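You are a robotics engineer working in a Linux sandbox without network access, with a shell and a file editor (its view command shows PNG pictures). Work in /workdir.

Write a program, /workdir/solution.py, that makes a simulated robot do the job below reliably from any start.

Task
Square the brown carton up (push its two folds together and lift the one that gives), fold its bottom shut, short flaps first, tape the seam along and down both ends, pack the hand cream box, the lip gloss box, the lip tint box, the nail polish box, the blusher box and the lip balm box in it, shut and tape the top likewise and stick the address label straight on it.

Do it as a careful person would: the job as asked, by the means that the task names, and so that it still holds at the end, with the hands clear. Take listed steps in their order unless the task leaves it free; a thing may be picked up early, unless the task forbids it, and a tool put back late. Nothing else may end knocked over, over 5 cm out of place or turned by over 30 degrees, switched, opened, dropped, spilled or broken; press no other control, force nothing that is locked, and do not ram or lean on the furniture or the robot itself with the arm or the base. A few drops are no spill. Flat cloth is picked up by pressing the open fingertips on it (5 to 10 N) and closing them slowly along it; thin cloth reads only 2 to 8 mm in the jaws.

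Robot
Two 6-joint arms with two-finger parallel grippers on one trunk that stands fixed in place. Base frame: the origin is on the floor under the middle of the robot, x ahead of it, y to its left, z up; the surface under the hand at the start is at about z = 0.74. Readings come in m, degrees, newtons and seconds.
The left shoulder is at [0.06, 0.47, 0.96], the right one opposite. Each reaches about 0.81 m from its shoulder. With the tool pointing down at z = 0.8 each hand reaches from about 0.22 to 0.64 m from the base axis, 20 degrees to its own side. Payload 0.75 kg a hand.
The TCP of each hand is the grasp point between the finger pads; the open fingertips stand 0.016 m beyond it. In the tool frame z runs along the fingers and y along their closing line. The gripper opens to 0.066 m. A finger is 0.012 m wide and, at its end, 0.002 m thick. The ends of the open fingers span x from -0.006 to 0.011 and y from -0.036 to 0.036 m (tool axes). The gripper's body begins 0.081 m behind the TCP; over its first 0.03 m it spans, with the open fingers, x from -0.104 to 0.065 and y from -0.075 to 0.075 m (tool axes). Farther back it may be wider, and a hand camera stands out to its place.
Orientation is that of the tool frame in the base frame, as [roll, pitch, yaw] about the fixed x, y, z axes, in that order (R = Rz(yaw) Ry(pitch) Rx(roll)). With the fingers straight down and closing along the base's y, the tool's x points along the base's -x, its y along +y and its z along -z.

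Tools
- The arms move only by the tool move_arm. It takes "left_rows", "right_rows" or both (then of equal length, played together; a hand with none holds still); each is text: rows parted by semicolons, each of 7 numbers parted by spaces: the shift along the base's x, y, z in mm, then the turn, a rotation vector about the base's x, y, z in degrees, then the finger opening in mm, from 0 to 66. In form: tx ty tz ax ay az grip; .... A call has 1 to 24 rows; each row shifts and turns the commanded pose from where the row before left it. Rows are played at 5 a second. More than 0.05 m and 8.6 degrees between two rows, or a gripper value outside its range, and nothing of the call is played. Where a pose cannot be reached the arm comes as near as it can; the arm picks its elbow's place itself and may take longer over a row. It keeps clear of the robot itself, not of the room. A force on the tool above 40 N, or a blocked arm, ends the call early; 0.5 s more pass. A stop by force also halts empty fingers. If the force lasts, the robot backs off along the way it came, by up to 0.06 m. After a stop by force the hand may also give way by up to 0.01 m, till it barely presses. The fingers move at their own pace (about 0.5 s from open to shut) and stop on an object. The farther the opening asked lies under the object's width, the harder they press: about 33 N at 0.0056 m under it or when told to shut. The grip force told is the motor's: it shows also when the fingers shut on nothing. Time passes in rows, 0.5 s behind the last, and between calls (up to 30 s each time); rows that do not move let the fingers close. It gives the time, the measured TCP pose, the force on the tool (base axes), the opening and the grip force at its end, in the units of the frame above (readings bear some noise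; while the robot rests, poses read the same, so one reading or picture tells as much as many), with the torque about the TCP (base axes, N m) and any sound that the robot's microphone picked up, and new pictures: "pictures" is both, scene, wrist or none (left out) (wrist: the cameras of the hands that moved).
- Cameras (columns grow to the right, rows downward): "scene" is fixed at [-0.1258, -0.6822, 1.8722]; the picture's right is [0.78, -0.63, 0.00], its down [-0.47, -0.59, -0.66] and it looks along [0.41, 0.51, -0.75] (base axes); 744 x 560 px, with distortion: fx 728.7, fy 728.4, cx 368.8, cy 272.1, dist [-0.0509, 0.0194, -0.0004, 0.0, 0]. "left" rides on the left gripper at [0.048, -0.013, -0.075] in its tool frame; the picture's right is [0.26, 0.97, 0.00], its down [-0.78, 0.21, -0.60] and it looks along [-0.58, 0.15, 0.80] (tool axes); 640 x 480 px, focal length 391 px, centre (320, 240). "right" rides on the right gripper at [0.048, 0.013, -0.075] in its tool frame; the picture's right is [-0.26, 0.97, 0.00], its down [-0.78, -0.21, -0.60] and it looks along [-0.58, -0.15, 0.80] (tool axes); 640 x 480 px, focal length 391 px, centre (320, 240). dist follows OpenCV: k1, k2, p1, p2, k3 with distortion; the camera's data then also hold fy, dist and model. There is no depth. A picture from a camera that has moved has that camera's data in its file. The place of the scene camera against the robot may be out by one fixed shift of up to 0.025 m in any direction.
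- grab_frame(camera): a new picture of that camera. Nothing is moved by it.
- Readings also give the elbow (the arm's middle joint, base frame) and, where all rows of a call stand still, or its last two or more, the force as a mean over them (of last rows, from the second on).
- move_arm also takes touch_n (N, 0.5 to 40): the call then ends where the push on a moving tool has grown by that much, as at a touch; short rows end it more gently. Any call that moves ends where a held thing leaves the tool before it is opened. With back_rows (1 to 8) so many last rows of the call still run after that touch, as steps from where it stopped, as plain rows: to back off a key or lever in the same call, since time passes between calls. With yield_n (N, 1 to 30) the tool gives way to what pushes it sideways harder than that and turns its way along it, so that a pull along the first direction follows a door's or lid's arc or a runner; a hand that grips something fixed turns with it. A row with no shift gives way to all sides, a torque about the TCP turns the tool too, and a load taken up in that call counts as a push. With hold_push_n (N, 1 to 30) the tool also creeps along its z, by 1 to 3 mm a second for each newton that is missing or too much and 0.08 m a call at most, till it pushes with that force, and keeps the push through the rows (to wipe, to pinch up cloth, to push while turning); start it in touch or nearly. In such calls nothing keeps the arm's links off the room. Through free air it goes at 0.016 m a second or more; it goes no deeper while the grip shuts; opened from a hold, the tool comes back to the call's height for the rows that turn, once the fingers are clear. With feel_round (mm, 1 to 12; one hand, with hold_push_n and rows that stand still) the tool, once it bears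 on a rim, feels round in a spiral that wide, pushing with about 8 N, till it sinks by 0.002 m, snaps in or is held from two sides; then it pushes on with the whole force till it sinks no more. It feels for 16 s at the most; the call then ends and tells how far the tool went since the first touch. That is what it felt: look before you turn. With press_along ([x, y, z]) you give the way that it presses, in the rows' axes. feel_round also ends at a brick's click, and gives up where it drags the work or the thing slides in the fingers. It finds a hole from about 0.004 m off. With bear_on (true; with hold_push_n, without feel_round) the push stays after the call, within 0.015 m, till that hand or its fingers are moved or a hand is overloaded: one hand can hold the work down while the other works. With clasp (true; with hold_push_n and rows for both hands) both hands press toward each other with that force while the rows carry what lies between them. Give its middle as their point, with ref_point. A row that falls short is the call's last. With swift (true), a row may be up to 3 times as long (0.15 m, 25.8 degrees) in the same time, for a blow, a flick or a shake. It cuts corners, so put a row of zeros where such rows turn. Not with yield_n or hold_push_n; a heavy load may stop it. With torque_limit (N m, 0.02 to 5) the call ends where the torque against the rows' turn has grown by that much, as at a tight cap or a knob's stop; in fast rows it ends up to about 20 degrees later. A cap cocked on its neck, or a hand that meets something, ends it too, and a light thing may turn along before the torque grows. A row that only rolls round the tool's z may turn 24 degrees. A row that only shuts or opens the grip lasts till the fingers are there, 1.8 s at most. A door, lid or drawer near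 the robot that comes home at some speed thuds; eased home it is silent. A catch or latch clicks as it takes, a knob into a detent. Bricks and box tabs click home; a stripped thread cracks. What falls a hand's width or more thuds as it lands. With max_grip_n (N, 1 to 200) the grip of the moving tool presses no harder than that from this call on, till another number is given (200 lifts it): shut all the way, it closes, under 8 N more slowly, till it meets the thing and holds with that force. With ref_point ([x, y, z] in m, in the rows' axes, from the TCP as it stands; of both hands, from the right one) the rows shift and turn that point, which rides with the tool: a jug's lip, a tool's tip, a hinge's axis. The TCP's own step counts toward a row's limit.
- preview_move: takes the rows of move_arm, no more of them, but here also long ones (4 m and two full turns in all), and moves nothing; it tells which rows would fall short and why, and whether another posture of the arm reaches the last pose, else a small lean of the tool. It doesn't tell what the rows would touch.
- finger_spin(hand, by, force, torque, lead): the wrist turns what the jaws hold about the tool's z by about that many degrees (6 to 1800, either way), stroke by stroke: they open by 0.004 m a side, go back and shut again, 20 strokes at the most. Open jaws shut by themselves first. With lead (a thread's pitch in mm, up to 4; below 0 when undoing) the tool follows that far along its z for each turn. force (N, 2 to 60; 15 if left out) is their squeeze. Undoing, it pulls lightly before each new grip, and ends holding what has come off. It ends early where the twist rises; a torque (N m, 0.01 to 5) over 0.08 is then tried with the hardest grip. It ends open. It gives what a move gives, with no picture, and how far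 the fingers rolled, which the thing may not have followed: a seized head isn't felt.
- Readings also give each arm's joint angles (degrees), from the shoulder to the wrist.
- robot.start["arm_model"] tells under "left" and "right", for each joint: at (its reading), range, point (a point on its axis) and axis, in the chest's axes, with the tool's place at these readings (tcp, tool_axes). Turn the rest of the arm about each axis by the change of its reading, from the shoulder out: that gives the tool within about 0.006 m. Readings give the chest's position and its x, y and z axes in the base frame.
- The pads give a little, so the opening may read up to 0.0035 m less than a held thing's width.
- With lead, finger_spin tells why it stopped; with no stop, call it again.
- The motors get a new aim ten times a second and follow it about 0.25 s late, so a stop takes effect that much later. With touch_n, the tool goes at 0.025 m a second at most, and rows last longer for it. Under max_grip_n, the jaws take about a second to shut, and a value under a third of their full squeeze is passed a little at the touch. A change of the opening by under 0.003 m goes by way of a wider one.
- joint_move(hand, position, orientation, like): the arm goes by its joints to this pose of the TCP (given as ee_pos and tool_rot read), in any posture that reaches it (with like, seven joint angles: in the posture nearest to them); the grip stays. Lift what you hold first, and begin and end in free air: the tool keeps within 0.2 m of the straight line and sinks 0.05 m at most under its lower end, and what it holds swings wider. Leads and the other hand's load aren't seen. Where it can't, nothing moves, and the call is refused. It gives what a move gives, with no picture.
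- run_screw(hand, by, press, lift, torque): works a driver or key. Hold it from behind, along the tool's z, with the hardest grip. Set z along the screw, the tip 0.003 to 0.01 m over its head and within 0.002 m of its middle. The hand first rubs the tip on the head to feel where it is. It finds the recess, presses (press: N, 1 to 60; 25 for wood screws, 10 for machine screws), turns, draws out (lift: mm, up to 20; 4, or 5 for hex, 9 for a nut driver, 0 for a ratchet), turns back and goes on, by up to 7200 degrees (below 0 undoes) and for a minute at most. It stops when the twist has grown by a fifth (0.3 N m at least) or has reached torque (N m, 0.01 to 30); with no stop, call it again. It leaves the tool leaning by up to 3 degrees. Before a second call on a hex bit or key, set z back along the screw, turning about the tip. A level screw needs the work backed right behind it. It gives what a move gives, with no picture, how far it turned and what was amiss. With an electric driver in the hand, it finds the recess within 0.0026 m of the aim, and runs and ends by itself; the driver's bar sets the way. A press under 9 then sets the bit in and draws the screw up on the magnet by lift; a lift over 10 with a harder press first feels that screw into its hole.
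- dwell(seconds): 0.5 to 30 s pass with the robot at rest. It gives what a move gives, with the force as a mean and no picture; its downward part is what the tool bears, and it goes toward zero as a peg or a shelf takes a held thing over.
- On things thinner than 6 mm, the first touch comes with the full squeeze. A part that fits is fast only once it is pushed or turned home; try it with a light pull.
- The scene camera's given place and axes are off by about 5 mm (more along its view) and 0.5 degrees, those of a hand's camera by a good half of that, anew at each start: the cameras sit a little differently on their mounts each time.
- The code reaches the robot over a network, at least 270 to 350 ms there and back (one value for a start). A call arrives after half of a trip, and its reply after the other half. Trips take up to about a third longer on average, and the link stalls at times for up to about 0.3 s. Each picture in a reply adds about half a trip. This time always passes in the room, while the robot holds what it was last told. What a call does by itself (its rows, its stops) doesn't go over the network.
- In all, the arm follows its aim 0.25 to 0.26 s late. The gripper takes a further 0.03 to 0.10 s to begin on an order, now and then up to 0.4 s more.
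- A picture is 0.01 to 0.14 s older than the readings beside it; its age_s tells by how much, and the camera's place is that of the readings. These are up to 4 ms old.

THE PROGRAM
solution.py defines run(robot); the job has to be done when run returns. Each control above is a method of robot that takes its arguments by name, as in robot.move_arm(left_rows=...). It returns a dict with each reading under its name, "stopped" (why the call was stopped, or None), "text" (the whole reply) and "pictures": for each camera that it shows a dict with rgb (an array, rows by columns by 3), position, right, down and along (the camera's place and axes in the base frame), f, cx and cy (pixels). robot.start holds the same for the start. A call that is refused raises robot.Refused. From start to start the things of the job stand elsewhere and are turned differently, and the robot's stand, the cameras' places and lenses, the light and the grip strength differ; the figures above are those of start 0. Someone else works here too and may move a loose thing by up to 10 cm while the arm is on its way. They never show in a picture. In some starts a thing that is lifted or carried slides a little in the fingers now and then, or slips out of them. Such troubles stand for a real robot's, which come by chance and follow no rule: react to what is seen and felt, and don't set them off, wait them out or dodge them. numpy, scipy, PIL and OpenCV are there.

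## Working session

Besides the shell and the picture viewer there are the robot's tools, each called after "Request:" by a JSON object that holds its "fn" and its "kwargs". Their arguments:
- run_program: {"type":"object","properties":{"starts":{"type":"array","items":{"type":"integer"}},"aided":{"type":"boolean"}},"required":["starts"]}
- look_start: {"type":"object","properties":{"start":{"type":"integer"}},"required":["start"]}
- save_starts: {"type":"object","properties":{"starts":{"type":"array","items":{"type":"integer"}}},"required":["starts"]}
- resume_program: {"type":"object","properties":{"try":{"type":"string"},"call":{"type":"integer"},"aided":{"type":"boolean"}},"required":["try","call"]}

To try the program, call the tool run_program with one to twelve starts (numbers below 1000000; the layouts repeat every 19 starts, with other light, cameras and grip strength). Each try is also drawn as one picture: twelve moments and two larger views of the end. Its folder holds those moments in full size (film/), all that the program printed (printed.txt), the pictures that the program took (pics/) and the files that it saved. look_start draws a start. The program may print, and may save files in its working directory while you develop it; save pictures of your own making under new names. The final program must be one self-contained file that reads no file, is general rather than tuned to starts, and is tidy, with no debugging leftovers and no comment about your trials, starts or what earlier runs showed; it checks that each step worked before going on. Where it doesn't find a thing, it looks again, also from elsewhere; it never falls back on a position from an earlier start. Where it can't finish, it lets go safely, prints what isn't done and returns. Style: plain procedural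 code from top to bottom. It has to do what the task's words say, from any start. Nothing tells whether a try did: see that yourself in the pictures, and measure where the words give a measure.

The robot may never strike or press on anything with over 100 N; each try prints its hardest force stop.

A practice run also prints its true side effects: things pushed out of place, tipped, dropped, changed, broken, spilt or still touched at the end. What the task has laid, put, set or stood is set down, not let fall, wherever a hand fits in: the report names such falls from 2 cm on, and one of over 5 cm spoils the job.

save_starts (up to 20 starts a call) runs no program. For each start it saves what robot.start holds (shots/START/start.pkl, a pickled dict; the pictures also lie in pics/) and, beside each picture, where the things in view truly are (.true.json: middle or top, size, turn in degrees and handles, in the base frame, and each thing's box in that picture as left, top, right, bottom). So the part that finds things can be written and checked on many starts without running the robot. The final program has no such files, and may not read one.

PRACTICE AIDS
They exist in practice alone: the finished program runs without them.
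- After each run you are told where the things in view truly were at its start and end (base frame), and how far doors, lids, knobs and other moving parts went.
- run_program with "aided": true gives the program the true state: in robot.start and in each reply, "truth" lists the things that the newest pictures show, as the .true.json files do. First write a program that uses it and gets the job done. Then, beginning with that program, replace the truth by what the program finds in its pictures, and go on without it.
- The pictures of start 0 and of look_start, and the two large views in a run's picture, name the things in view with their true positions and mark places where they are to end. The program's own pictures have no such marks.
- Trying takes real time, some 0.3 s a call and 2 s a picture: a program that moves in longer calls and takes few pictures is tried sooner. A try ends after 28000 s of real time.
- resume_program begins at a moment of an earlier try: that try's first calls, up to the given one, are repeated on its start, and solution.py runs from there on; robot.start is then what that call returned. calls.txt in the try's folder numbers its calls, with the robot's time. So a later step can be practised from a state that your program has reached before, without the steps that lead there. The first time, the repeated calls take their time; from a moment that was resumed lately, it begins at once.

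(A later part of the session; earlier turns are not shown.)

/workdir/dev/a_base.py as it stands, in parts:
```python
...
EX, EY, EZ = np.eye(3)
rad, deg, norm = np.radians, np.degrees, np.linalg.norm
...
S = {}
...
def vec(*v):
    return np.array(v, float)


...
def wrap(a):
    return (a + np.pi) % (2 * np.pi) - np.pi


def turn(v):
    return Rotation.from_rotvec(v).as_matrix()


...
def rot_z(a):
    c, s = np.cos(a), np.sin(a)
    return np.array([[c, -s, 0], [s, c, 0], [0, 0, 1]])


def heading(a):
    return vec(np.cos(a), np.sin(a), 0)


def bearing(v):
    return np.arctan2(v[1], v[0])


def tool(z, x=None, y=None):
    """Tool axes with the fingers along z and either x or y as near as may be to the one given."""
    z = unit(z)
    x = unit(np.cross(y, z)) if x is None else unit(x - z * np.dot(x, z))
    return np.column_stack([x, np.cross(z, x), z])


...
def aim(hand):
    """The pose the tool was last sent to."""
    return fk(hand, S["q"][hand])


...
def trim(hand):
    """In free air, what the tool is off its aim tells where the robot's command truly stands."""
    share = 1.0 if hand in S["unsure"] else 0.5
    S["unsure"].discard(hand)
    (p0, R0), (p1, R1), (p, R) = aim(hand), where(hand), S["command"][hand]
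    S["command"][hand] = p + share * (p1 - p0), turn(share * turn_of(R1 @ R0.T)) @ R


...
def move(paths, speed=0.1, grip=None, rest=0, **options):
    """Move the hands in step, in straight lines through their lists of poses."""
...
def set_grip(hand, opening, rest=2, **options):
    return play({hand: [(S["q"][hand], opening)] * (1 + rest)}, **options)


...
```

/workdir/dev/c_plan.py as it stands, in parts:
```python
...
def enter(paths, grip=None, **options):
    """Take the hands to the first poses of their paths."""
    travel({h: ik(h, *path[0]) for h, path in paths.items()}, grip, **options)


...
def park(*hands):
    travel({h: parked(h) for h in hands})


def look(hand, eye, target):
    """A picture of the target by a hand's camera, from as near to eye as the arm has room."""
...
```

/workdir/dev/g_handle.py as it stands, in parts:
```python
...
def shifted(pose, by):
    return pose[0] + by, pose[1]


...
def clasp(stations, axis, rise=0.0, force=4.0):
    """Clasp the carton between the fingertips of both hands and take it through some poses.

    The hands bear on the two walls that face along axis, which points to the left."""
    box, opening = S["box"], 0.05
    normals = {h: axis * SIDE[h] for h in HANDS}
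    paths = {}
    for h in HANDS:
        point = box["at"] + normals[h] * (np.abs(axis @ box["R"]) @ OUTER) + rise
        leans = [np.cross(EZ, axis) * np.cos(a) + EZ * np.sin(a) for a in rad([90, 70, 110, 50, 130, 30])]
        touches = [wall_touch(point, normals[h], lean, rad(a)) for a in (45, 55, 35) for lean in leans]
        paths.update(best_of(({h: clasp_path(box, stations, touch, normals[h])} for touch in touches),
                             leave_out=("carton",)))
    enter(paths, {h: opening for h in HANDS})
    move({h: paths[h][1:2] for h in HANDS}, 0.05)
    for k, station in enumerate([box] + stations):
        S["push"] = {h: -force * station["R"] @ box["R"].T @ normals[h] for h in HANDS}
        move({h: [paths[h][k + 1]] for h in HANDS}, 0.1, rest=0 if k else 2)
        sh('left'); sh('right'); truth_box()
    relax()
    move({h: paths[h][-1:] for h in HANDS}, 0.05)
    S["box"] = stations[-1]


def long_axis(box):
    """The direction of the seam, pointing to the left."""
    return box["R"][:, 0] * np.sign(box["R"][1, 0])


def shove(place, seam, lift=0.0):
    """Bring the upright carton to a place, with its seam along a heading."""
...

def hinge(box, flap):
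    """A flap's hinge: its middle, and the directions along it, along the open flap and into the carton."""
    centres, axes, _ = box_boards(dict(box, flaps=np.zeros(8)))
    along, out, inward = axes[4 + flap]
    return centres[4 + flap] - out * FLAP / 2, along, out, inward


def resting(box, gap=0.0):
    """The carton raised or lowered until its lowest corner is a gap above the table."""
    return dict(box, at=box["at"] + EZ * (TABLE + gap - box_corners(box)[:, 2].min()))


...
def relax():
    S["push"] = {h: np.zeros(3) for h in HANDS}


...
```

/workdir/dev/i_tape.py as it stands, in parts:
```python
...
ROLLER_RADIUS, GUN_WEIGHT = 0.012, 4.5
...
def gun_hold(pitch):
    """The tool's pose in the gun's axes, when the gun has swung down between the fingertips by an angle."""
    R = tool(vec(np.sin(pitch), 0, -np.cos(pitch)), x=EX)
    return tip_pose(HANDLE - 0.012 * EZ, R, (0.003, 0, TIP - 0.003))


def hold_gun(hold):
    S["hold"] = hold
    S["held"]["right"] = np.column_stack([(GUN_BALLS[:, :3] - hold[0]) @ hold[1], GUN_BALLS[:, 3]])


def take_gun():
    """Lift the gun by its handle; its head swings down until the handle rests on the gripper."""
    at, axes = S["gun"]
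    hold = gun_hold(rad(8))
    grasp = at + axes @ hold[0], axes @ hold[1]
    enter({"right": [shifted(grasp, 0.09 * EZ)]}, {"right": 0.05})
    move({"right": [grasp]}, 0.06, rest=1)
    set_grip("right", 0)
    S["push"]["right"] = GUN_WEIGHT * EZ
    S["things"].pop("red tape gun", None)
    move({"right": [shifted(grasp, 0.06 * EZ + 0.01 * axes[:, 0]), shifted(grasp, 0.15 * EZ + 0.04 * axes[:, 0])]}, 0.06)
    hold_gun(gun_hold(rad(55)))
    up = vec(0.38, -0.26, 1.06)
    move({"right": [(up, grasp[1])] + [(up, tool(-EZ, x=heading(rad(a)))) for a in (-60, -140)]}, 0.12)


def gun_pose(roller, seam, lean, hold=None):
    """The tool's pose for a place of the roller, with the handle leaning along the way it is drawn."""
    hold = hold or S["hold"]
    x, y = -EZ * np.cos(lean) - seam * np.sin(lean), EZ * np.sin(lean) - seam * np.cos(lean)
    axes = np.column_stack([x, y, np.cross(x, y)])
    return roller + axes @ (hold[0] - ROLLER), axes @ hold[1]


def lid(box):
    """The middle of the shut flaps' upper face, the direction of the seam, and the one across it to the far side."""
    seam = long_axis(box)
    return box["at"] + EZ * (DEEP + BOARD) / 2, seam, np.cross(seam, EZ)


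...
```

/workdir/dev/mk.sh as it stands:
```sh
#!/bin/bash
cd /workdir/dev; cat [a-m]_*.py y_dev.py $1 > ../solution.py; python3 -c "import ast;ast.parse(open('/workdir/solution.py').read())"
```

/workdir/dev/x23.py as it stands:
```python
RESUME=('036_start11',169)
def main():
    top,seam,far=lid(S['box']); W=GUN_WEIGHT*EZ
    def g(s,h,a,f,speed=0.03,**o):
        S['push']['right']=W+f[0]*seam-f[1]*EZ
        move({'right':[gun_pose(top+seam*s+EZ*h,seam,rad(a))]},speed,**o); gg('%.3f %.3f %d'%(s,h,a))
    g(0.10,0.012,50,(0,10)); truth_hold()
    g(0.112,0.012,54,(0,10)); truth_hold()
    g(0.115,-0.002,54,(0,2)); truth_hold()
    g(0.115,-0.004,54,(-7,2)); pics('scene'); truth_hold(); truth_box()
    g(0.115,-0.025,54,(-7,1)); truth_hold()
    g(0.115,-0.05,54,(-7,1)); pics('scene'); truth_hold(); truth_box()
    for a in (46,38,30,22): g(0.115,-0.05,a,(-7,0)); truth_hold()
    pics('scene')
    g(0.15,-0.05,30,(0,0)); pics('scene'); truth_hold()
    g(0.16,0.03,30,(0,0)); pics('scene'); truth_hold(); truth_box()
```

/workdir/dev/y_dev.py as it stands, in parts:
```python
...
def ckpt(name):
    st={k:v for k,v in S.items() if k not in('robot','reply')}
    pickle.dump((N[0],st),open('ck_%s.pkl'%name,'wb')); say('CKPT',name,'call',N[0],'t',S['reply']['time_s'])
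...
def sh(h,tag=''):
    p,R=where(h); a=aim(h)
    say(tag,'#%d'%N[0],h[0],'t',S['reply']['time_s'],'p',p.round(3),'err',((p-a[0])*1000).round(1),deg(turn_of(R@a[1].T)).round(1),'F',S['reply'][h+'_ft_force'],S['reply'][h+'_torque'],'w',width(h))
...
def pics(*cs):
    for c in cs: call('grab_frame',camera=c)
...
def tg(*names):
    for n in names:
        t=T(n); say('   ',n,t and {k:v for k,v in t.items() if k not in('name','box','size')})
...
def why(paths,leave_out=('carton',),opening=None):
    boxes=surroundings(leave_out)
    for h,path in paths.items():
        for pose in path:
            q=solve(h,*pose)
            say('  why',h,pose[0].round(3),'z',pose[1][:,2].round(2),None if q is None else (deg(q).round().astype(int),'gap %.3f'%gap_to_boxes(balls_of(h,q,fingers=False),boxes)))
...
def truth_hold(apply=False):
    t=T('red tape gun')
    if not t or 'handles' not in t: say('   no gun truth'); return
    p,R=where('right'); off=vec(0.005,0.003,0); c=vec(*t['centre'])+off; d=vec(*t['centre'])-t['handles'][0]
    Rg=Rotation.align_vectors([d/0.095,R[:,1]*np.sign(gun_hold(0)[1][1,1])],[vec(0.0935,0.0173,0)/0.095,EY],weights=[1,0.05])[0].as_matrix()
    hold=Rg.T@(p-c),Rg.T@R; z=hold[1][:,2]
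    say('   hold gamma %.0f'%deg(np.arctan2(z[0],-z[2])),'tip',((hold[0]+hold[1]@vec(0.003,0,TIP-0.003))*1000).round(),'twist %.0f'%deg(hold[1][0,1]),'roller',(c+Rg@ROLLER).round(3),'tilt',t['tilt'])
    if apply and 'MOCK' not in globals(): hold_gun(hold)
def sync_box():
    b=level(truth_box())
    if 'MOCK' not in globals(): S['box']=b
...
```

View /tmp/m.png

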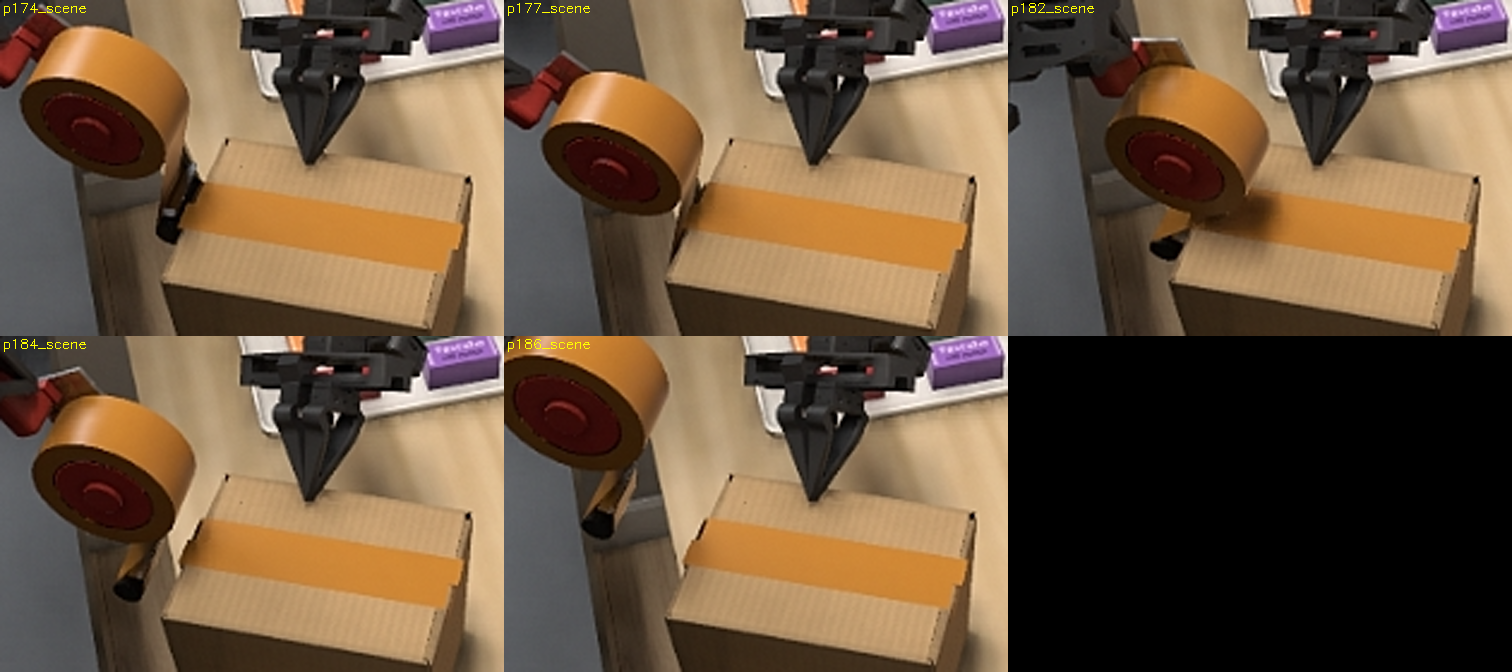

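```bash
cd /workdir/dev
cat x20.py; cat b_vision.py; cat e_survey.py
```

```text
RESUME=('032_start11',128)
def main():
    sync_box()
    shove(vec(0.37,-0.005,0),rad(150),0.004)
    S['gun']=vec(0.467,-0.253,0.774),rot_z(rad(5.5))
    park('left')
    take_gun()
    pics('scene'); sync_box(); truth_hold()
    top,seam,far=lid(S['box']); way=straddle(S['box'],0.075,rad(35))
    move({'right':[gun_pose(top-seam*0.16-far*0.12+0.02*EZ,seam,0.1),gun_pose(top-seam*0.15-0.02*EZ,seam,0)]},0.12,rest=1); trim('right')
    enter({'left':way},{'left':0.066},pictures='both'); truth_hold(); sync_box()
    ckpt('ready')
    S['push']['left']=-5*EZ
    move({'left':way[1:2]},0.06); truth_box()
    S['push']['left']=-14*EZ
    move({'left':way[2:]},0.06,pictures='both'); truth_box(); sh('left'); truth_hold()

# ---------------------------------------------------------------- cameras

CAMERA_AT = {h: vec(0.0483, -0.0128 * SIDE[h], -0.075) for h in HANDS}
CAMERA_AXES = {h: tool(vec(-0.577, 0.153 * SIDE[h], 0.802), x=vec(0.256 * SIDE[h], 0.967, 0)) for h in HANDS}
FINGER_CORNERS = np.array([[0.008, -0.0337, TIP], [0.008, 0.0337, TIP]])


def shot_of(name, reply):
    """A picture with what is needed to tell later where its camera truly was."""
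    picture = reply["pictures"][name]
    u, _, v = np.linalg.svd(np.column_stack([picture[k] for k in ("right", "down", "along")]))
    rgb = np.asarray(picture["rgb"])
    logs = np.log(cv2.GaussianBlur(rgb.astype(np.float32), (0, 0), 0.9) + 2)
    shot = {"name": name, "rgb": rgb, "at": np.array(picture["position"], float), "axes": u @ v,
            "f": vec(picture["f"], picture.get("fy", picture["f"])), "centre": vec(picture["cx"], picture["cy"]),
            "dist": np.array(picture.get("dist", np.zeros(5)), float), "light": logs.mean(2),
            "red": logs[..., 0] - 1.3 * logs[..., 1] + 0.3 * logs[..., 2], "warm": logs[..., 0] - logs[..., 2],
            "q": {h: read_joints(h, reply) for h in HANDS}, "width": {h: reply[h + "_width"] for h in HANDS}}
    return shot


def snap(name):
    last = S["reply"]
    return shot_of(name, last if name in (last.get("pictures") or {}) else call("grab_frame", camera=name))


def camera(shot, offset=None, mount=None):
    """The true place and axes of a picture's camera, with its lens."""
    name = shot["name"]
    mount = S["mount"][name] if mount is None else mount
    if name == "scene":
        at, axes = shot["at"] + mount[:3], turn(mount[3:]) @ shot["axes"]
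    else:
        p0, R0 = fk(name, shot["q"][name])
        p1, R1 = fk(name, shot["q"][name] + (S["offset"][name] if offset is None else offset))
        at = p1 + R1 @ (R0.T @ (shot["at"] - p0) + mount[:3])
        axes = R1 @ turn(mount[3:]) @ R0.T @ shot["axes"]
    return {"at": at, "axes": axes, "f": shot["f"], "centre": shot["centre"], "dist": shot["dist"]}


def project(cam, points):
    d = (np.asarray(points) - cam["at"]) @ cam["axes"]
    xy = d[..., :2] / np.maximum(d[..., 2:], 1e-3)
    r2 = np.minimum((xy ** 2).sum(-1, keepdims=True), 1.5)
    return cam["centre"] + cam["f"] * xy * (1 + cam["dist"][0] * r2 + cam["dist"][1] * r2 ** 2)


def on_level(cam, pixels, z):
    """Where the rays through these pixels meet the level plane at height z."""
    xy = (np.asarray(pixels, float) - cam["centre"]) / cam["f"]
    xy = xy / (1 + cam["dist"][0] * (xy ** 2).sum(-1, keepdims=True))
    rays = np.concatenate([xy, np.ones_like(xy[..., :1])], -1) @ cam["axes"].T
    return cam["at"] + rays * (z - cam["at"][2]) / rays[..., 2:]


def sample(image, pixels, outside=np.nan):
    return map_coordinates(image, [pixels[..., 1], pixels[..., 0]], order=1, cval=outside, output=np.float32)


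def view_pose(hand, eye, target, roll=0.0):
    """Tool pose that has the camera at eye and the target in the clear part of its picture."""
    along = unit(target - eye)
    outward = heading(bearing(eye - SHOULDER[hand]) + roll)
    R = tool(along, y=outward + 0.5 * EZ) @ turn(-0.13 * EX) @ CAMERA_AXES[hand].T
    return eye - R @ CAMERA_AT[hand], R


def dark_mask(shot):
    """Pixels that show the robot, the floor or other large dark and colourless things."""
    if "dark" not in shot:
        level = np.percentile(shot["light"], 85)
        dark = (shot["light"] < level - 1.5) | ((shot["light"] < level - 0.75) & (shot["warm"] < 0.33))
        size = 5 if shot["name"] == "scene" else 11
        dark = cv2.morphologyEx(dark.astype(np.uint8), cv2.MORPH_OPEN, np.ones((size, size)))
        shot["dark"] = cv2.dilate(dark, np.ones((5, 5))).astype(np.float32)
    return shot["dark"]


def least_squares(residuals, x, sigma, x0=None, steps=4):
    """Gauss-Newton with a Cauchy loss on the residuals and a normal prior around x0."""
    x0 = x.copy() if x0 is None else x0
    free = np.nonzero(sigma > 0)[0]
    for _ in range(steps):
        r = residuals(x)
        J = np.column_stack([(residuals(x + np.eye(len(x))[k] * 1e-5) - r) / 1e-5 for k in free])
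        w = 1 / (1 + r ** 2)
        H = J.T @ (J * w[:, None]) + np.diag(sigma[free] ** -2.0)
        x = x.copy()
        x[free] -= np.linalg.solve(H, J.T @ (w * r) + (x - x0)[free] / sigma[free] ** 2)
    return x


# ---------------------------------------------------------------- the carton as twelve boards

LONG, SHORT, DEEP, FLAP, BOARD = 0.2, 0.14, 0.096, 0.072, 0.003
FLAT = rad(2.4)


def boards(p, R, shear, flaps):
    """Centres, axes and half sizes of the four walls, the bottom flaps and the top flaps.

    p is the middle of the inner face of the front wall. In R, x runs along that wall to the
    fold that gives, y from bottom to top and z into the carton. Each four go front, right,
    back, left; a flap's angle is 0 in line with its wall and 90 degrees when shut."""
    up = vec(np.cos(shear), 0, np.sin(shear))
    corner = [-LONG / 2 * EX, LONG / 2 * EX, LONG / 2 * EX + SHORT * up, -LONG / 2 * EX + SHORT * up]
    centres, axes, halves = np.zeros((12, 3)), np.zeros((12, 3, 3)), np.zeros((12, 3))
    for k, along in enumerate((EX, up, -EX, -up)):
        inward = vec(-along[2], 0, along[0])
        length, hinge = ((LONG, DEEP / 2), (SHORT, DEEP / 2 - 0.0035))[k % 2]
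        centres[k] = corner[k] + along * length / 2 - inward * BOARD / 2
        axes[k], halves[k] = (along, EY, inward), (length / 2, DEEP / 2, BOARD / 2)
        for n, end in ((k + 4, -EY), (k + 8, EY)):
            c, s = np.cos(flaps[n - 4]), np.sin(flaps[n - 4])
            out = end * c + inward * s
            centres[n] = centres[k] + end * hinge + out * FLAP / 2
            axes[n], halves[n] = (along, out, inward * c - end * s), (length / 2 - BOARD, FLAP / 2, BOARD / 2)
    return p + centres @ R.T, axes @ R.T, halves


def flat_carton(x, y, yaw):
    return boards(vec(x, y, TABLE + BOARD), rot_z(yaw), FLAT, np.zeros(8))


def first_hit(boxes, eye, points):
    """How far along the way from eye to each point (1 is the point) a box is first met."""
    centres, axes, halves = boxes
    start = np.einsum("bij,bj->bi", axes, eye - centres)[:, None]
    way = (points - eye) @ axes.transpose(0, 2, 1) + 1e-12
    a, b = (-halves[:, None] - start) / way, (halves[:, None] - start) / way
    enter, leave = np.minimum(a, b).max(2), np.maximum(a, b).min(2)
    return np.where((enter < leave) & (leave > 0), enter, np.inf).min(0)


def edge_samples(halves, spacing):
    """Points on the edges of boxes, in each box's own axes: box, point, direction."""
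    rows = []
    for k, half in enumerate(halves):
        for i in range(3):
            count = int(2 * half[i] / spacing)
            for a in (-1, 1):
                for b in (-1, 1):
                    for t in (np.arange(count) + 0.5) / max(count, 1) * 2 - 1:
                        rows.append([k, *np.roll([t, a, b], i) * half, i])
    rows = np.array(rows)
    return rows[:, 0].astype(int), rows[:, 1:4], rows[:, 4].astype(int)


def on_boxes(boxes, index, local):
    return boxes[0][index] + np.einsum("ni,nij->nj", local, boxes[1][index])


def outline(boxes, cam, spacing=0.009):
    """Edge points that lie on the boxes' outline in a picture, with the outward normals there."""
    index, local, axis = edge_samples(boxes[2], spacing)
    points = on_boxes(boxes, index, local)
    out = np.cross(points - cam["at"], boxes[1][index, axis])
    out /= norm(out, axis=1)[:, None] + 1e-12
    free = [np.isinf(first_hit(boxes, cam["at"], points + out * d)) for d in (2e-4, -2e-4)]
    out[free[1]] *= -1
    keep = (free[0] ^ free[1]) & np.isinf(first_hit(boxes, cam["at"], points + out * 0.004))
    keep &= (points - cam["at"]) @ cam["axes"][:, 2] > 0.03
    return index[keep], local[keep], points[keep], boxes[1][index, axis][keep], out[keep]


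def profiles(images, cam, points, along, out, reach):
    """Pixels of edge points, unit normals there, and each image sampled along those normals."""
    pixels = project(cam, points)
    t = project(cam, points + along * 1e-4) - pixels
    t /= norm(t, axis=1)[:, None] + 1e-12
    n = t[:, ::-1] * (1, -1)
    n *= np.where(((project(cam, points + out * 1e-4) - pixels) * n).sum(1) < 0, -1, 1)[:, None]
    steps = np.arange(-reach - 3, reach + 4)
    grid = (pixels[:, None, None] + n[:, None, None] * steps[None, :, None, None]
            + t[:, None, None] * np.array([-3, -1, 1, 3])[None, None, :, None])
    return pixels, n, [sample(image, grid).mean(2) for image in images]


def peaks(score):
    """Sub-pixel place (from the middle) and height of the highest value in each row."""
    score = np.nan_to_num(score)
    rows, k = np.arange(len(score)), np.clip(score.argmax(1), 1, score.shape[1] - 2)
    a, b, c = score[rows, k - 1], score[rows, k], score[rows, k + 1]
    return k + np.clip((a - c) / np.minimum(2 * (a - 2 * b + c), -1e-9), -0.5, 0.5) - score.shape[1] // 2, b


def fall(values):
    """How much the values drop across each place of their rows, three places in from the ends."""
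    return (values[:, 1:-5] + values[:, 2:-4] - values[:, 4:-2] - values[:, 5:-1]) / 2


def flat_matches(shot, cam, boxes, reach):
    """Points of the flat carton's outline and slits, and the lines in the picture they lie on."""
    index, local, points, along, out = outline(boxes, cam)
    own = np.nanmedian(sample(shot["red"], project(cam, on_boxes(boxes, index, local * 0.5))))
    red = np.clip(shot["red"], own - 0.05, own + 0.015)
    pixels, n, (red, dark) = profiles((red, dark_mask(shot)), cam, points, along, out, reach)
    shift, height = peaks(fall(red) * (dark[:, :-6] + dark[:, 6:] == 0))
    good = height > 0.009
    slit_index = np.repeat([6, 10], 10)
    slit_local = np.tile(np.linspace([0.1, -0.028, 0], [0.1, 0.028, 0], 10), (2, 1))
    axes = boxes[1][slit_index]
    slit_pixels, m, (light,) = profiles((shot["light"],), cam, on_boxes(boxes, slit_index, slit_local),
                                        axes[:, 1], axes[:, 0], reach + 2)
    slit_shift, depth = peaks(np.minimum(light[:, :-10], light[:, 10:]) - light[:, 5:-5])
    deep = depth > 0.12
    normals = np.vstack([n[good], m[deep]])
    found = np.vstack([(pixels + n * shift[:, None])[good], (slit_pixels + m * slit_shift[:, None])[deep]])
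    return (np.concatenate([index[good], slit_index[deep]]), np.vstack([local[good], slit_local[deep]]),
            normals, (found * normals).sum(1))


def misfit(cam, boxes, match):
    index, local, normals, offsets = match
    return (project(cam, on_boxes(boxes, index, local)) * normals).sum(1) - offsets


# ---------------------------------------------------------------- finding the flat carton, calibrating

def table_map(shot, cam, z, cell=0.004):
    """Grid of points over the table, and their pixels in a picture."""
    x, y = np.meshgrid(np.arange(0.08, 0.84, cell), np.arange(-0.5, 0.56, cell), indexing="ij")
    points = np.stack([x, y, np.full_like(x, z)], -1)
    pixels = project(cam, points)
    pixels[(points - cam["at"]) @ cam["axes"][:, 2] < 0.03] = -9
    return points, pixels


def search_flat(shot, cam, near=None):
    """Best place (x, y, yaw) of the flat carton in one picture, and how well it fits."""
    points, pixels = table_map(shot, cam, TABLE + 0.009)
    red, warm, light = (sample(shot[k], pixels) for k in ("red", "warm", "light"))
    seen = sample(dark_mask(shot), pixels, 1.0) == 0
    brown = seen & (np.nan_to_num(warm) > 0.6 * np.nanmedian(warm[seen]))
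    level = np.median(red[brown])
    red = np.where(seen, np.clip(red, level - 0.06, level + 0.06), np.nan)
    steps = [np.nan_to_num(np.clip(np.roll(red, -1, k) - np.roll(red, 1, k), -0.03, 0.03)) / 0.03 for k in (0, 1)]
    inner = cv2.erode(brown.astype(np.uint8), np.ones((3, 3))) > 0
    groove = cv2.morphologyEx(np.nan_to_num(light), cv2.MORPH_BLACKHAT, np.ones((5, 5))) * inner
    layers = [cv2.GaussianBlur(v.astype(np.float32), (0, 0), 1.2)
              for v in (*steps, np.clip(groove / 0.3, 0, 1), seen & ~brown)]
    u, v = np.meshgrid(*[np.arange(-56, 57) * 0.004] * 2, indexing="ij")
    best = (-np.inf, None)
    for yaw in rad(np.arange(0, 360, 3)) if near is None else near[2] + rad(np.arange(-9, 10, 1.5)):
        a, b = u * np.cos(yaw) + v * np.sin(yaw), v * np.cos(yaw) - u * np.sin(yaw)
        inside = np.clip(np.minimum(0.168 - abs(a), 0.119 - abs(b)) / 0.004 + 0.5, 0, 1)
        slit = np.clip(1 - abs(a + 0.03) / 0.004, 0, 1) * (abs(b) > 0.048) * (abs(b) < 0.116)
        kernels = (*np.gradient(inside), 2 * slit, -0.1 * inside)
        score = sum(cv2.filter2D(m, -1, k.astype(np.float32), borderType=cv2.BORDER_CONSTANT)
                    for m, k in zip(layers, kernels))
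        if near is not None:
            score -= 999 * (norm(points - vec(*near[:2], TABLE) - 0.07 * heading(near[2]), axis=-1) > 0.06)
        k = np.unravel_index(score.argmax(), score.shape)
        if score[k] > best[0]:
            best = (score[k], vec(*(points[k] - 0.07 * heading(yaw))[:2], wrap(yaw)))
    return best[1], best[0]


def match_flat_alone(shot, near):
    """Match the flat carton in one picture whose camera may be a few degrees off."""
    cam = camera(shot)
    boxes = flat_carton(*search_flat(shot, cam, near)[0])
    x, middle = np.zeros(6), boxes[0].mean(0)

    def shifted(x):
        return dict(cam, at=middle + turn(x[3:]) @ (cam["at"] - middle) + x[:3], axes=turn(x[3:]) @ cam["axes"])

    for reach in (12, 8, 5, 3):
        match = flat_matches(shot, shifted(x), boxes, reach)
        x = least_squares(lambda x: misfit(shifted(x), boxes, match) / (reach / 4), x,
                          vec(0.006, 0.006, 0.006, 0.03, 0.03, 0.03), np.zeros(6), 2)
    return match


def finger_corners(hand, shots):
    """Pixels of the two open fingertips' upper corners; the fingers are dark in all pictures."""
    light = np.max([s["light"] for s in shots], 0)
    cam, (p, R) = camera(shots[0]), fk(hand, shots[0]["q"][hand] + S["offset"][hand])
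    corners = []
    for guess, side in zip(project(cam, p + FINGER_CORNERS @ R.T).astype(int), (1, -1)):
        patch = np.exp(light[guess[1] - 40:guess[1] + 40, guess[0] - 40:guess[0] + 40])
        rows, columns = np.nonzero(patch < np.mean(np.percentile(patch, [5, 60])))
        k = np.argmax(columns * side * (1.0 if side == SIDE[hand] else 0.3) - rows)
        corners.append(guess - 40 + (columns[k], rows[k]))
    return np.array(corners, float)


def calibrate(shots, place):
    """Joint offsets, camera mounts and the flat carton's place, from several pictures of it."""
    matches = [match_flat_alone(s, place) for s in shots]
    own = {h: [s for s in shots if s["name"] == h] for h in HANDS}
    corners = {h: finger_corners(h, own[h]) for h in HANDS}
    arm = [*rad([1.3, 0.4, 0.4, 2.8, 1.5, 2.8]), *[0.003] * 3, *[0.005] * 3]
    sigma = vec(*arm, *arm, *[0.015] * 3, *[0.009] * 3, 1, 1, 1)
    x0 = vec(*np.zeros(30), *place)

    def parts(x):
        return {"left": (x[:6], x[6:12]), "right": (x[12:18], x[18:24]), "scene": (None, x[24:30])}

    def residuals(x, scale):
        boxes, part = flat_carton(*x[30:]), parts(x)
        r = [misfit(camera(s, *part[s["name"]]), boxes, m) / scale for s, m in zip(shots, matches)]
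        for h in HANDS:
            p, R = fk(h, own[h][0]["q"][h] + part[h][0])
            seen = project(camera(own[h][0], *part[h]), p + FINGER_CORNERS @ R.T)
            r.append(np.tile((seen - corners[h]).ravel() / (2 * scale), 12))
        return np.concatenate(r)

    x = x0
    for scale in (20, 8, 3):
        x = least_squares(lambda x: residuals(x, scale), x, sigma, x0, 2)
    for reach in (5, 3):
        matches = [flat_matches(s, camera(s, *parts(x)[s["name"]]), flat_carton(*x[30:]), reach) for s in shots]
        x = least_squares(lambda x: residuals(x, 1.5), x, sigma, x0, 2)
    fits = [np.sum(abs(misfit(camera(s, *parts(x)[s["name"]]), flat_carton(*x[30:]), m)) < 1.5)
            for s, m in zip(shots, matches)]
    return parts(x), x[30:], fits


# ---------------------------------------------------------------- first look

def hand_points(p, R):
    """A few points on the outside of the gripper and its cameras."""
    local = [(0, 0.036, TIP), (0, -0.036, TIP), (0.065, 0, -0.08), (-0.104, 0, -0.085), (-0.1, 0, -0.125),
             (0.025, 0.075, -0.08), (0.025, -0.075, -0.08), (-0.025, 0.075, -0.08), (-0.025, -0.075, -0.08)]
    return p + np.array(local) @ R.T


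def clear_above(hand, q0, q1, floor):
    """Whether the gripper keeps above a height, and off the card, on a way by the joints."""
    points = np.vstack([hand_points(*fk(hand, q0 + (q1 - q0) * t)) for t in np.linspace(0, 1, 12)])
    return points[:, 2].min() > floor and np.all(points[:, 0] < 0.60 + 0.4 * np.minimum(points[:, 2] - TABLE, 0.3))


def view_posture(hand, eye, target, roll, near, floor=0.87):
    """A posture that looks at the target from eye, or from a place nearer to the shoulder."""
    for back in np.arange(0, 0.21, 0.03):
        place = eye - back * heading(bearing(eye - SHOULDER[hand]))
        for share in (1, 0.6, 0.2):
            q = ik(hand, *view_pose(hand, place, target, roll * share))
            if q is not None and q[4] > 0.3 and abs(q[3]) < 1.5 and q[2] > 0.65 and clear_above(hand, q, q, floor):
                return q
    return None


def survey():
    """Find the flat carton and calibrate both arms and all cameras on it."""
    for h in HANDS:
        if not jump(h, parked(h)):
            raise Unfinished("the %s arm does not move" % h)
    scene = snap("scene")
    place, _ = search_flat(scene, camera(scene))
    middle = vec(*place[:2], TABLE) + 0.07 * heading(place[2])
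    shots = [scene]
    for h, other in (HANDS, HANDS[::-1]):
        s = SIDE[h]
        views = (((-0.04, 0.22 * s, 0.29), 0), ((0.02, 0.12 * s, 0.28), -70 * s), ((-0.08, 0.10 * s, 0.27), 20 * s),
                 ((-0.16, 0.02 * s, 0.28), 90 * s), ((-0.19, 0.12 * s, 0.25), 0))
        for shift, roll in views:
            q = view_posture(h, middle + shift, middle, rad(roll), S["q"][h])
            if q is not None and clear_above(h, S["q"][h], q, 0.85):
                swing({h: [q]}, rest=2, pictures="wrist")
                shots.append(snap(h))
        swing({h: [parked(h)]})
    parts, place, fits = calibrate(shots, place)
    for name, (offset, mount) in parts.items():
        S["mount"][name] = mount
        if name in HANDS:
            S["offset"][name] = offset
            S["q"][name] = S["q"][name] + offset
    S["flat"] = place
    print("carton at", place, deg(place[2]), fits)
```

```bash
cd /workdir/dev; python3 - <<'E'
s=open('i_tape.py').read()
s=s[:s.index('def take_gun')]+'''def gun_way(at, axes):
    """The right hand's way from the gun's handle up to where the gun hangs beside the carton."""
    hold, up = gun_hold(rad(8)), vec(0.38, -0.26, 1.06)
    grasp = at + axes @ hold[0], axes @ hold[1]
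    return ([grasp, shifted(grasp, 0.06 * EZ + 0.01 * axes[:, 0]), shifted(grasp, 0.15 * EZ + 0.04 * axes[:, 0]),
             (up, grasp[1])] + [(up, tool(-EZ, x=heading(rad(a)))) for a in (-60, -140)])


def take_gun():
    """Lift the gun by its handle; its head swings down until the handle rests on the gripper."""
    way = gun_way(*S["gun"])
    enter({"right": [shifted(way[0], 0.09 * EZ)]}, {"right": 0.05})
    move({"right": way[:1]}, 0.06, rest=1)
    set_grip("right", 0)
    S["push"]["right"] = GUN_WEIGHT * EZ
    move({"right": way[1:3]}, 0.06)
    hold_gun(gun_hold(rad(50)))
    move({"right": way[3:]}, 0.12)


def put_gun_back():
    """Set the gun's head down first, and lower the handle until it lies on its side."""
    way = gun_way(*S["gun"])
    move({"right": way[:1:-1]}, 0.12, rest=1)
    trim("right")
    pics('scene')
    move({"right": way[1:2]}, 0.05); pics('scene'); truth_hold(); sh('right')
    relax()
    move({"right": way[:1]}, 0.04, rest=1); pics('scene'); truth_hold(); sh('right')
    set_grip("right", 0.05)
    S["held"]["right"] = np.zeros((0, 4))
    move({"right": [shifted(way[0], 0.09 * EZ)]}, 0.08)


'''+s[s.index('def gun_pose'):]
open('i_tape.py','w').write(s)
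s=open('g_handle.py').read()
s=s.replace('''def hinge(box, flap):''','''def tumble(place):
    """Turn the carton over by a quarter, its upper side away from the robot."""
    box = S["box"]
    axis = long_axis(box)
    stations = []
    for share, gap in ((0, 0.008), (0.33, 0.012), (0.67, 0.012), (1, 0.012), (1, -0.002)):
        R = rot_z(share * wrap(np.pi / 2 - bearing(axis))) @ turn(axis * share * np.pi / 2) @ box["R"]
        stations.append(resting(dict(box, R=R, at=box["at"] + share * (place - box["at"])), gap))
    clasp(stations, axis)
    S["box"] = resting(S["box"])


def hinge(box, flap):''')
s=s.replace("rad([90, 70, 110, 50, 130, 30])","rad([90, 70, 110, 50, 130, 30, 150])")
open('g_handle.py','w').write(s)
E
cat > x24.py <<'E'
RESUME=('037_start11',186)
def main():
    top,seam,far=lid(S['box']); S['push']['left']=np.zeros(3)
    p,R=aim('left'); move({'left':[(p+0.06*EZ-0.04*R[:,2],R)]}); park('left')
    move({'right':[gun_pose(top+seam*0.12-far*0.03+EZ*0.05,seam,rad(15)),gun_pose(top-seam*0.05-far*0.12+EZ*0.05,seam,0.1)]},0.12)
    put_gun_back(); tg('red tape gun'); park('right'); pics('scene'); tg('red tape gun')
    look('right',top-seam*0.25+0.12*EZ-0.1*far,top-seam*0.1-0.04*EZ); park('right')
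    look('left',top+seam*0.22+0.10*EZ+0.08*far,top+seam*0.1-0.04*EZ)
    sync_box(); ckpt('taped')
    shove(vec(0.39,0.04,0),rad(90),0.004); pics('scene'); sync_box()
    tumble(vec(0.43,0.04,0)); pics('scene'); sync_box()
    tumble(vec(0.41,0.04,0)); pics('scene'); sync_box()
E
./mk.sh x24.py; timeout 100 python3 mock.py | grep -v "box\|hold"
```

```text
    red tape gun {'centre': [0.199, 0.076, 1.087], 'yaw': -29.0, 'tilt': 90, 'foot_top_z': [0.922, 1.252], 'handles': [[0.148, 0.104, 1.163]]}
    red tape gun {'centre': [0.199, 0.076, 1.087], 'yaw': -29.0, 'tilt': 90, 'foot_top_z': [0.922, 1.252], 'handles': [[0.148, 0.104, 1.163]]}
CKPT taped call 204 t 50.0
cand
  why right [ 0.39  -0.106  0.89 ] z [ 0.    0.71 -0.71] (array([  34,   21,  107,   62,   41, -101]), 'gap 0.136')
  why right [ 0.39  -0.076  0.87 ] z [ 0.    0.71 -0.71] (array([  37,   26,  104,   65,   38, -101]), 'gap 0.117')
  why right [ 0.39  -0.076  0.878] z [-0.    0.71 -0.71] (array([  37,   25,  103,   63,   39, -100]), 'gap 0.125')
  why right [ 0.408 -0.076  0.901] z [-0.35  0.71 -0.61] (array([ 31,  36,  82,  57,  69, -72]), 'gap 0.145')
  why right [ 0.425 -0.076  0.879] z [-0.61  0.71 -0.35] (array([ 27,  55,  61,  66,  92, -51]), 'gap 0.091')
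  why right [ 0.44  -0.076  0.825] z [-0.71  0.71  0.  ] (array([ 26,  81,  33,  82, 107, -25]), 'gap 0.004')
  why right [ 0.44  -0.076  0.811] z [-0.71  0.71  0.  ] (array([ 26,  84,  29,  82, 107, -25]), 'gap -0.010')
  why right [ 0.44  -0.106  0.811] z [-0.71  0.71  0.  ] (array([ 23,  79,  41,  79, 109, -31]), 'gap -0.013')
cand
  why right [ 0.387 -0.106  0.889] z [ 0.24  0.71 -0.66] (array([  39,   16,  118,   85,   24, -134]), 'gap 0.125')
  why right [ 0.387 -0.076  0.869] z [ 0.24  0.71 -0.66] (array([  42,   22,  114,   91,   21, -138]), 'gap 0.112')
  why right [ 0.387 -0.076  0.877] z [ 0.24  0.71 -0.66] (array([  42,   21,  114,   87,   21, -134]), 'gap 0.117')
  why right [ 0.405 -0.076  0.902] z [-0.12  0.71 -0.7 ] (array([ 34,  28,  94,  56,  51, -86]), 'gap 0.148')
  why right [ 0.423 -0.076  0.882] z [-0.46  0.71 -0.54] (array([ 29,  45,  73,  59,  78, -65]), 'gap 0.122')
  why right [ 0.439 -0.076  0.828] z [-0.66  0.71 -0.24] (array([ 26,  70,  47,  70,  98, -44]), 'gap 0.032')
  why right [ 0.439 -0.076  0.814] z [-0.66  0.71 -0.24] (array([ 26,  72,  45,  70,  98, -45]), 'gap 0.018')
  why right [ 0.439 -0.106  0.814] z [-0.66  0.71 -0.24] (array([ 24,  68,  53,  68,  99, -49]), 'gap 0.007')
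Traceback (most recent call last):
  File "/workdir/solution.py", line 1257, in run
    main()
    ~~~~^^
  File "/workdir/solution.py", line 1345, in main
  File "/workdir/solution.py", line 992, in tumble
    clasp(stations, axis)
    ~~~~~^^^^^^^^^^^^^^^^
  File "/workdir/solution.py", line 956, in clasp
                         leave_out=("carton",)))
                         ^^^^^^^^^^^^^^^^^^^^^^
  File "/workdir/solution.py", line 1309, in best_of
    try: return _best_of(candidates,enough,**o)
                ~~~~~~~~^^^^^^^^^^^^^^^^^^^^^^^
  File "/workdir/solution.py", line 734, in best_of
    raise Unfinished("the hands have no room for their next move")
Unfinished: the hands have no room for their next move

CKPT end call 213 t 66.6
```

```bash
cd /workdir/dev; python3 - <<'E'
s=open('g_handle.py').read()
s=s.replace("rad([90, 70, 110, 50, 130, 30, 150])","rad([90, 70, 110, 55, 130, 40])").replace("for a in (45, 55, 35) for lean in leans","for a in (45, 35, 25) for lean in leans")
s=s.replace("""                             leave_out=("carton",)))
    enter(paths""","""                             leave_out=("carton",)))
        why({h:paths[h][1::4]})
    enter(paths""")
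s=s.replace("clasp(stations, axis)\n","clasp(stations, axis, 0.012 * (EZ + np.cross(EZ, axis)))\n")
open('g_handle.py','w').write(s)
E
sed -i 's/tumble(vec(0.43,0.04,0))/tumble(vec(0.40,0.04,0))/; s/tumble(vec(0.41,0.04,0))/tumble(vec(0.39,0.04,0))/' x24.py
./mk.sh x24.py; WHY=0 timeout 100 python3 mock.py | grep -v "box\|hold"
```

```text
    red tape gun {'centre': [0.199, 0.076, 1.087], 'yaw': -29.0, 'tilt': 90, 'foot_top_z': [0.922, 1.252], 'handles': [[0.148, 0.104, 1.163]]}
    red tape gun {'centre': [0.199, 0.076, 1.087], 'yaw': -29.0, 'tilt': 90, 'foot_top_z': [0.922, 1.252], 'handles': [[0.148, 0.104, 1.163]]}
CKPT taped call 204 t 50.0
Traceback (most recent call last):
  File "/workdir/solution.py", line 1258, in run
    main()
    ~~~~^^
  File "/workdir/solution.py", line 1345, in main
  File "/workdir/solution.py", line 982, in shove
  File "/workdir/solution.py", line 956, in clasp
                         leave_out=("carton",)))
                         ^^^^^^^^^^^^^^^^^^^^^^
  File "/workdir/solution.py", line 1310, in best_of
    try: return _best_of(candidates,enough,**o)
                ~~~~~~~~^^^^^^^^^^^^^^^^^^^^^^^
  File "/workdir/solution.py", line 734, in best_of
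    raise Unfinished("the hands have no room for their next move")
Unfinished: the hands have no room for their next move

CKPT end call 204 t 50.0
```

```bash
cd /workdir/dev; sed -i 's/for a in (45, 35, 25) for lean/for a in (45, 55, 35, 25) for lean/' g_handle.py
./mk.sh x24.py; WHY=0 timeout 100 python3 mock.py | grep -v "box\|hold"
```

```text
    red tape gun {'centre': [0.199, 0.076, 1.087], 'yaw': -29.0, 'tilt': 90, 'foot_top_z': [0.922, 1.252], 'handles': [[0.148, 0.104, 1.163]]}
    red tape gun {'centre': [0.199, 0.076, 1.087], 'yaw': -29.0, 'tilt': 90, 'foot_top_z': [0.922, 1.252], 'handles': [[0.148, 0.104, 1.163]]}
CKPT taped call 204 t 50.0
  why left [0.271 0.05  0.868] z [ 0.26 -0.73 -0.63] (array([ -60,   15,  128, -150,   16,  102]), 'gap 0.045')
  why left [0.398 0.154 0.869] z [-0.53 -0.57 -0.63] (array([-24,  39,  84, -48,  82,  71]), 'gap 0.115')
  why right [ 0.467 -0.066  0.87 ] z [-0.38  0.51 -0.77] (array([  32,   53,   49,   40,   83, -134]), 'gap 0.119')
  why right [ 0.386 -0.074  0.871] z [ 0.28  0.57 -0.77] (array([ 46,  21, 110,  45,  16, -91]), 'gap 0.116')
  why left [0.375 0.156 0.881] z [ 0.24 -0.71 -0.66] (array([-33,  12, 127, -91,  27, 146]), 'gap 0.111')
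  why left [0.421 0.156 0.84 ] z [-0.66 -0.71 -0.24] (array([-19,  58,  70, -64, 100,  57]), 'gap 0.044')
  why right [ 0.375 -0.077  0.879] z [ 0.2   0.82 -0.54] (array([  40,   22,  118,  109,   32, -158]), 'gap 0.106')
  why right [ 0.419 -0.077  0.839] z [-0.54  0.82 -0.2 ] (array([ 26,  58,  71,  77,  88, -56]), 'gap 0.035')
  why left [0.388 0.158 0.83 ] z [ 0.   -0.91 -0.42] (array([-22,  33, 119, -97,  58, 149]), 'gap 0.043')
  why left [0.407 0.158 0.86 ] z [-0.42 -0.91 -0.  ] (array([-17,  51,  92, -83,  95,  54]), 'gap 0.039')
  why right [ 0.388 -0.078  0.83 ] z [ 0.    0.91 -0.42] (array([  33,   37,  110,  103,   52, -144]), 'gap 0.043')
  why right [ 0.407 -0.078  0.86 ] z [-0.42  0.91  0.  ] (array([ 26,  55,  83,  91,  89, -48]), 'gap 0.033')
CKPT end call 233 t 100.8
```

Request:
{"fn": "resume_program", "kwargs": {"try": "037_start11", "call": 186, "aided": true}}

```text
start 11: the program ran to its end; ended at 533 s after 37 calls; force stops 0; side effects: pc gun is still touched; picture: runs/038_start11/film.png
truly, at the start (base frame, m): brown carton middle [0.466, 0.104, 0.742], turned -91.0 degrees; hand cream box middle [0.587, 0.385, 0.762], turned -92.0 degrees; brown carton inside top [0.424, 0.105, 0.813], turned -91.0 degrees; lip gloss box middle [0.589, 0.46, 0.758], turned -92.0 degrees; lip tint box middle [0.445, 0.313, 0.759], turned -92.0 degrees; nail polish box middle [0.585, 0.31, 0.762], turned -92.0 degrees; blusher box middle [0.447, 0.388, 0.757], turned -92.0 degrees; lip balm box middle [0.449, 0.463, 0.758], turned -92.0 degrees; address label middle [0.441, -0.398, 0.82], turned -84.0 degrees; brown carton back bottom flap middle [0.379, -0.034, 0.751], turned to 0.0 degrees (shut 90.0, open 0.0); brown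 carton front bottom flap middle [0.382, 0.106, 0.742], turned to 0.0 degrees (shut 90.0, open 0.0); brown carton right bottom flap middle [0.382, -0.064, 0.744], turned to -0.0 degrees (shut 90.0, open 0.0); brown carton left bottom flap middle [0.387, 0.136, 0.748], turned to 0.0 degrees (shut 90.0, open 0.0); brown carton back wall middle [0.463, -0.036, 0.751], turned to 178.0 degrees (shut 90.0, open 0.0); brown carton right wall middle [0.462, -0.067, 0.744], turned to 2.0 degrees (shut 90.0, open 0.0); brown carton left wall middle [0.467, 0.134, 0.748], turned to 2.0 degrees (shut 90.0, open 0.0)
truly, at the end (base frame, m): brown carton middle [0.39, 0.038, 0.885], turned -88.0 degrees; hand cream box middle [0.587, 0.385, 0.762], turned -92.0 degrees; brown carton inside top [0.432, 0.039, 0.814], turned -88.0 degrees; lip gloss box middle [0.589, 0.46, 0.758], turned -92.0 degrees; lip tint box middle [0.445, 0.313, 0.759], turned -92.0 degrees; nail polish box middle [0.585, 0.31, 0.762], turned -92.0 degrees; blusher box middle [0.447, 0.388, 0.757], turned -92.0 degrees; lip balm box middle [0.449, 0.463, 0.758], turned -92.0 degrees; address label middle [0.441, -0.398, 0.82], turned -84.0 degrees; brown carton right wall middle [0.393, -0.067, 0.813], turned to 87.3 degrees (shut 90.0, open 0.0); brown carton left wall middle [0.387, 0.137, 0.813], turned to 87.3 degrees (shut 90.0, open 0.0); brown carton left bottom flap middle [0.432, 0.102, 0.815], turned to 89.9 degrees (shut 90.0, open 0.0); brown carton right bottom flap middle [0.436, -0.03, 0.812], turned to 90.0 degrees (shut 90.0, open 0.0); brown carton right top flap middle [0.313, -0.069, 0.814], turned to 0.0 degrees (shut 90.0, open 0.0); brown carton left top flap middle [0.307, 0.134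, 0.813], turned to -0.0 degrees (shut 90.0, open 0.0); brown carton front bottom flap middle [0.438, 0.04, 0.85], turned to 90.0 degrees (shut 90.0, open 0.0)
truly, parts that move: brown carton back bottom flap turns from 90 (shut) to 0 (open) degrees: 0 at the start, 0 to 90.4 on the way, 90.3 at the end; brown carton front bottom flap turns from 90 (shut) to 0 (open) degrees: 0 at the start, 0 to 90.3 on the way, 90 at the end; brown carton right bottom flap turns from 90 (shut) to 0 (open) degrees: -0 at the start, -0 to 91.1 on the way, 90 at the end; brown carton left bottom flap turns from 90 (shut) to 0 (open) degrees: 0 at the start, 0 to 90.2 on the way, 89.9 at the end; brown carton back wall turns from 90 (shut) to 0 (open) degrees: 178 at the start, 92.7 to 178 on the way, 92.7 at the end; brown carton right wall turns from 90 (shut) to 0 (open) degrees: 2 at the start, 2 to 87.3 on the way, 87.3 at the end; brown carton left wall turns from 90 (shut) to 0 (open) degrees: 2 at the start, 2 to 87.3 on the way, 87.3 at the end; brown carton right top flap turns from 90 (shut) to 0 (open) degrees: 0 at the start, 0 to 0 on the way, 0 at the end
```

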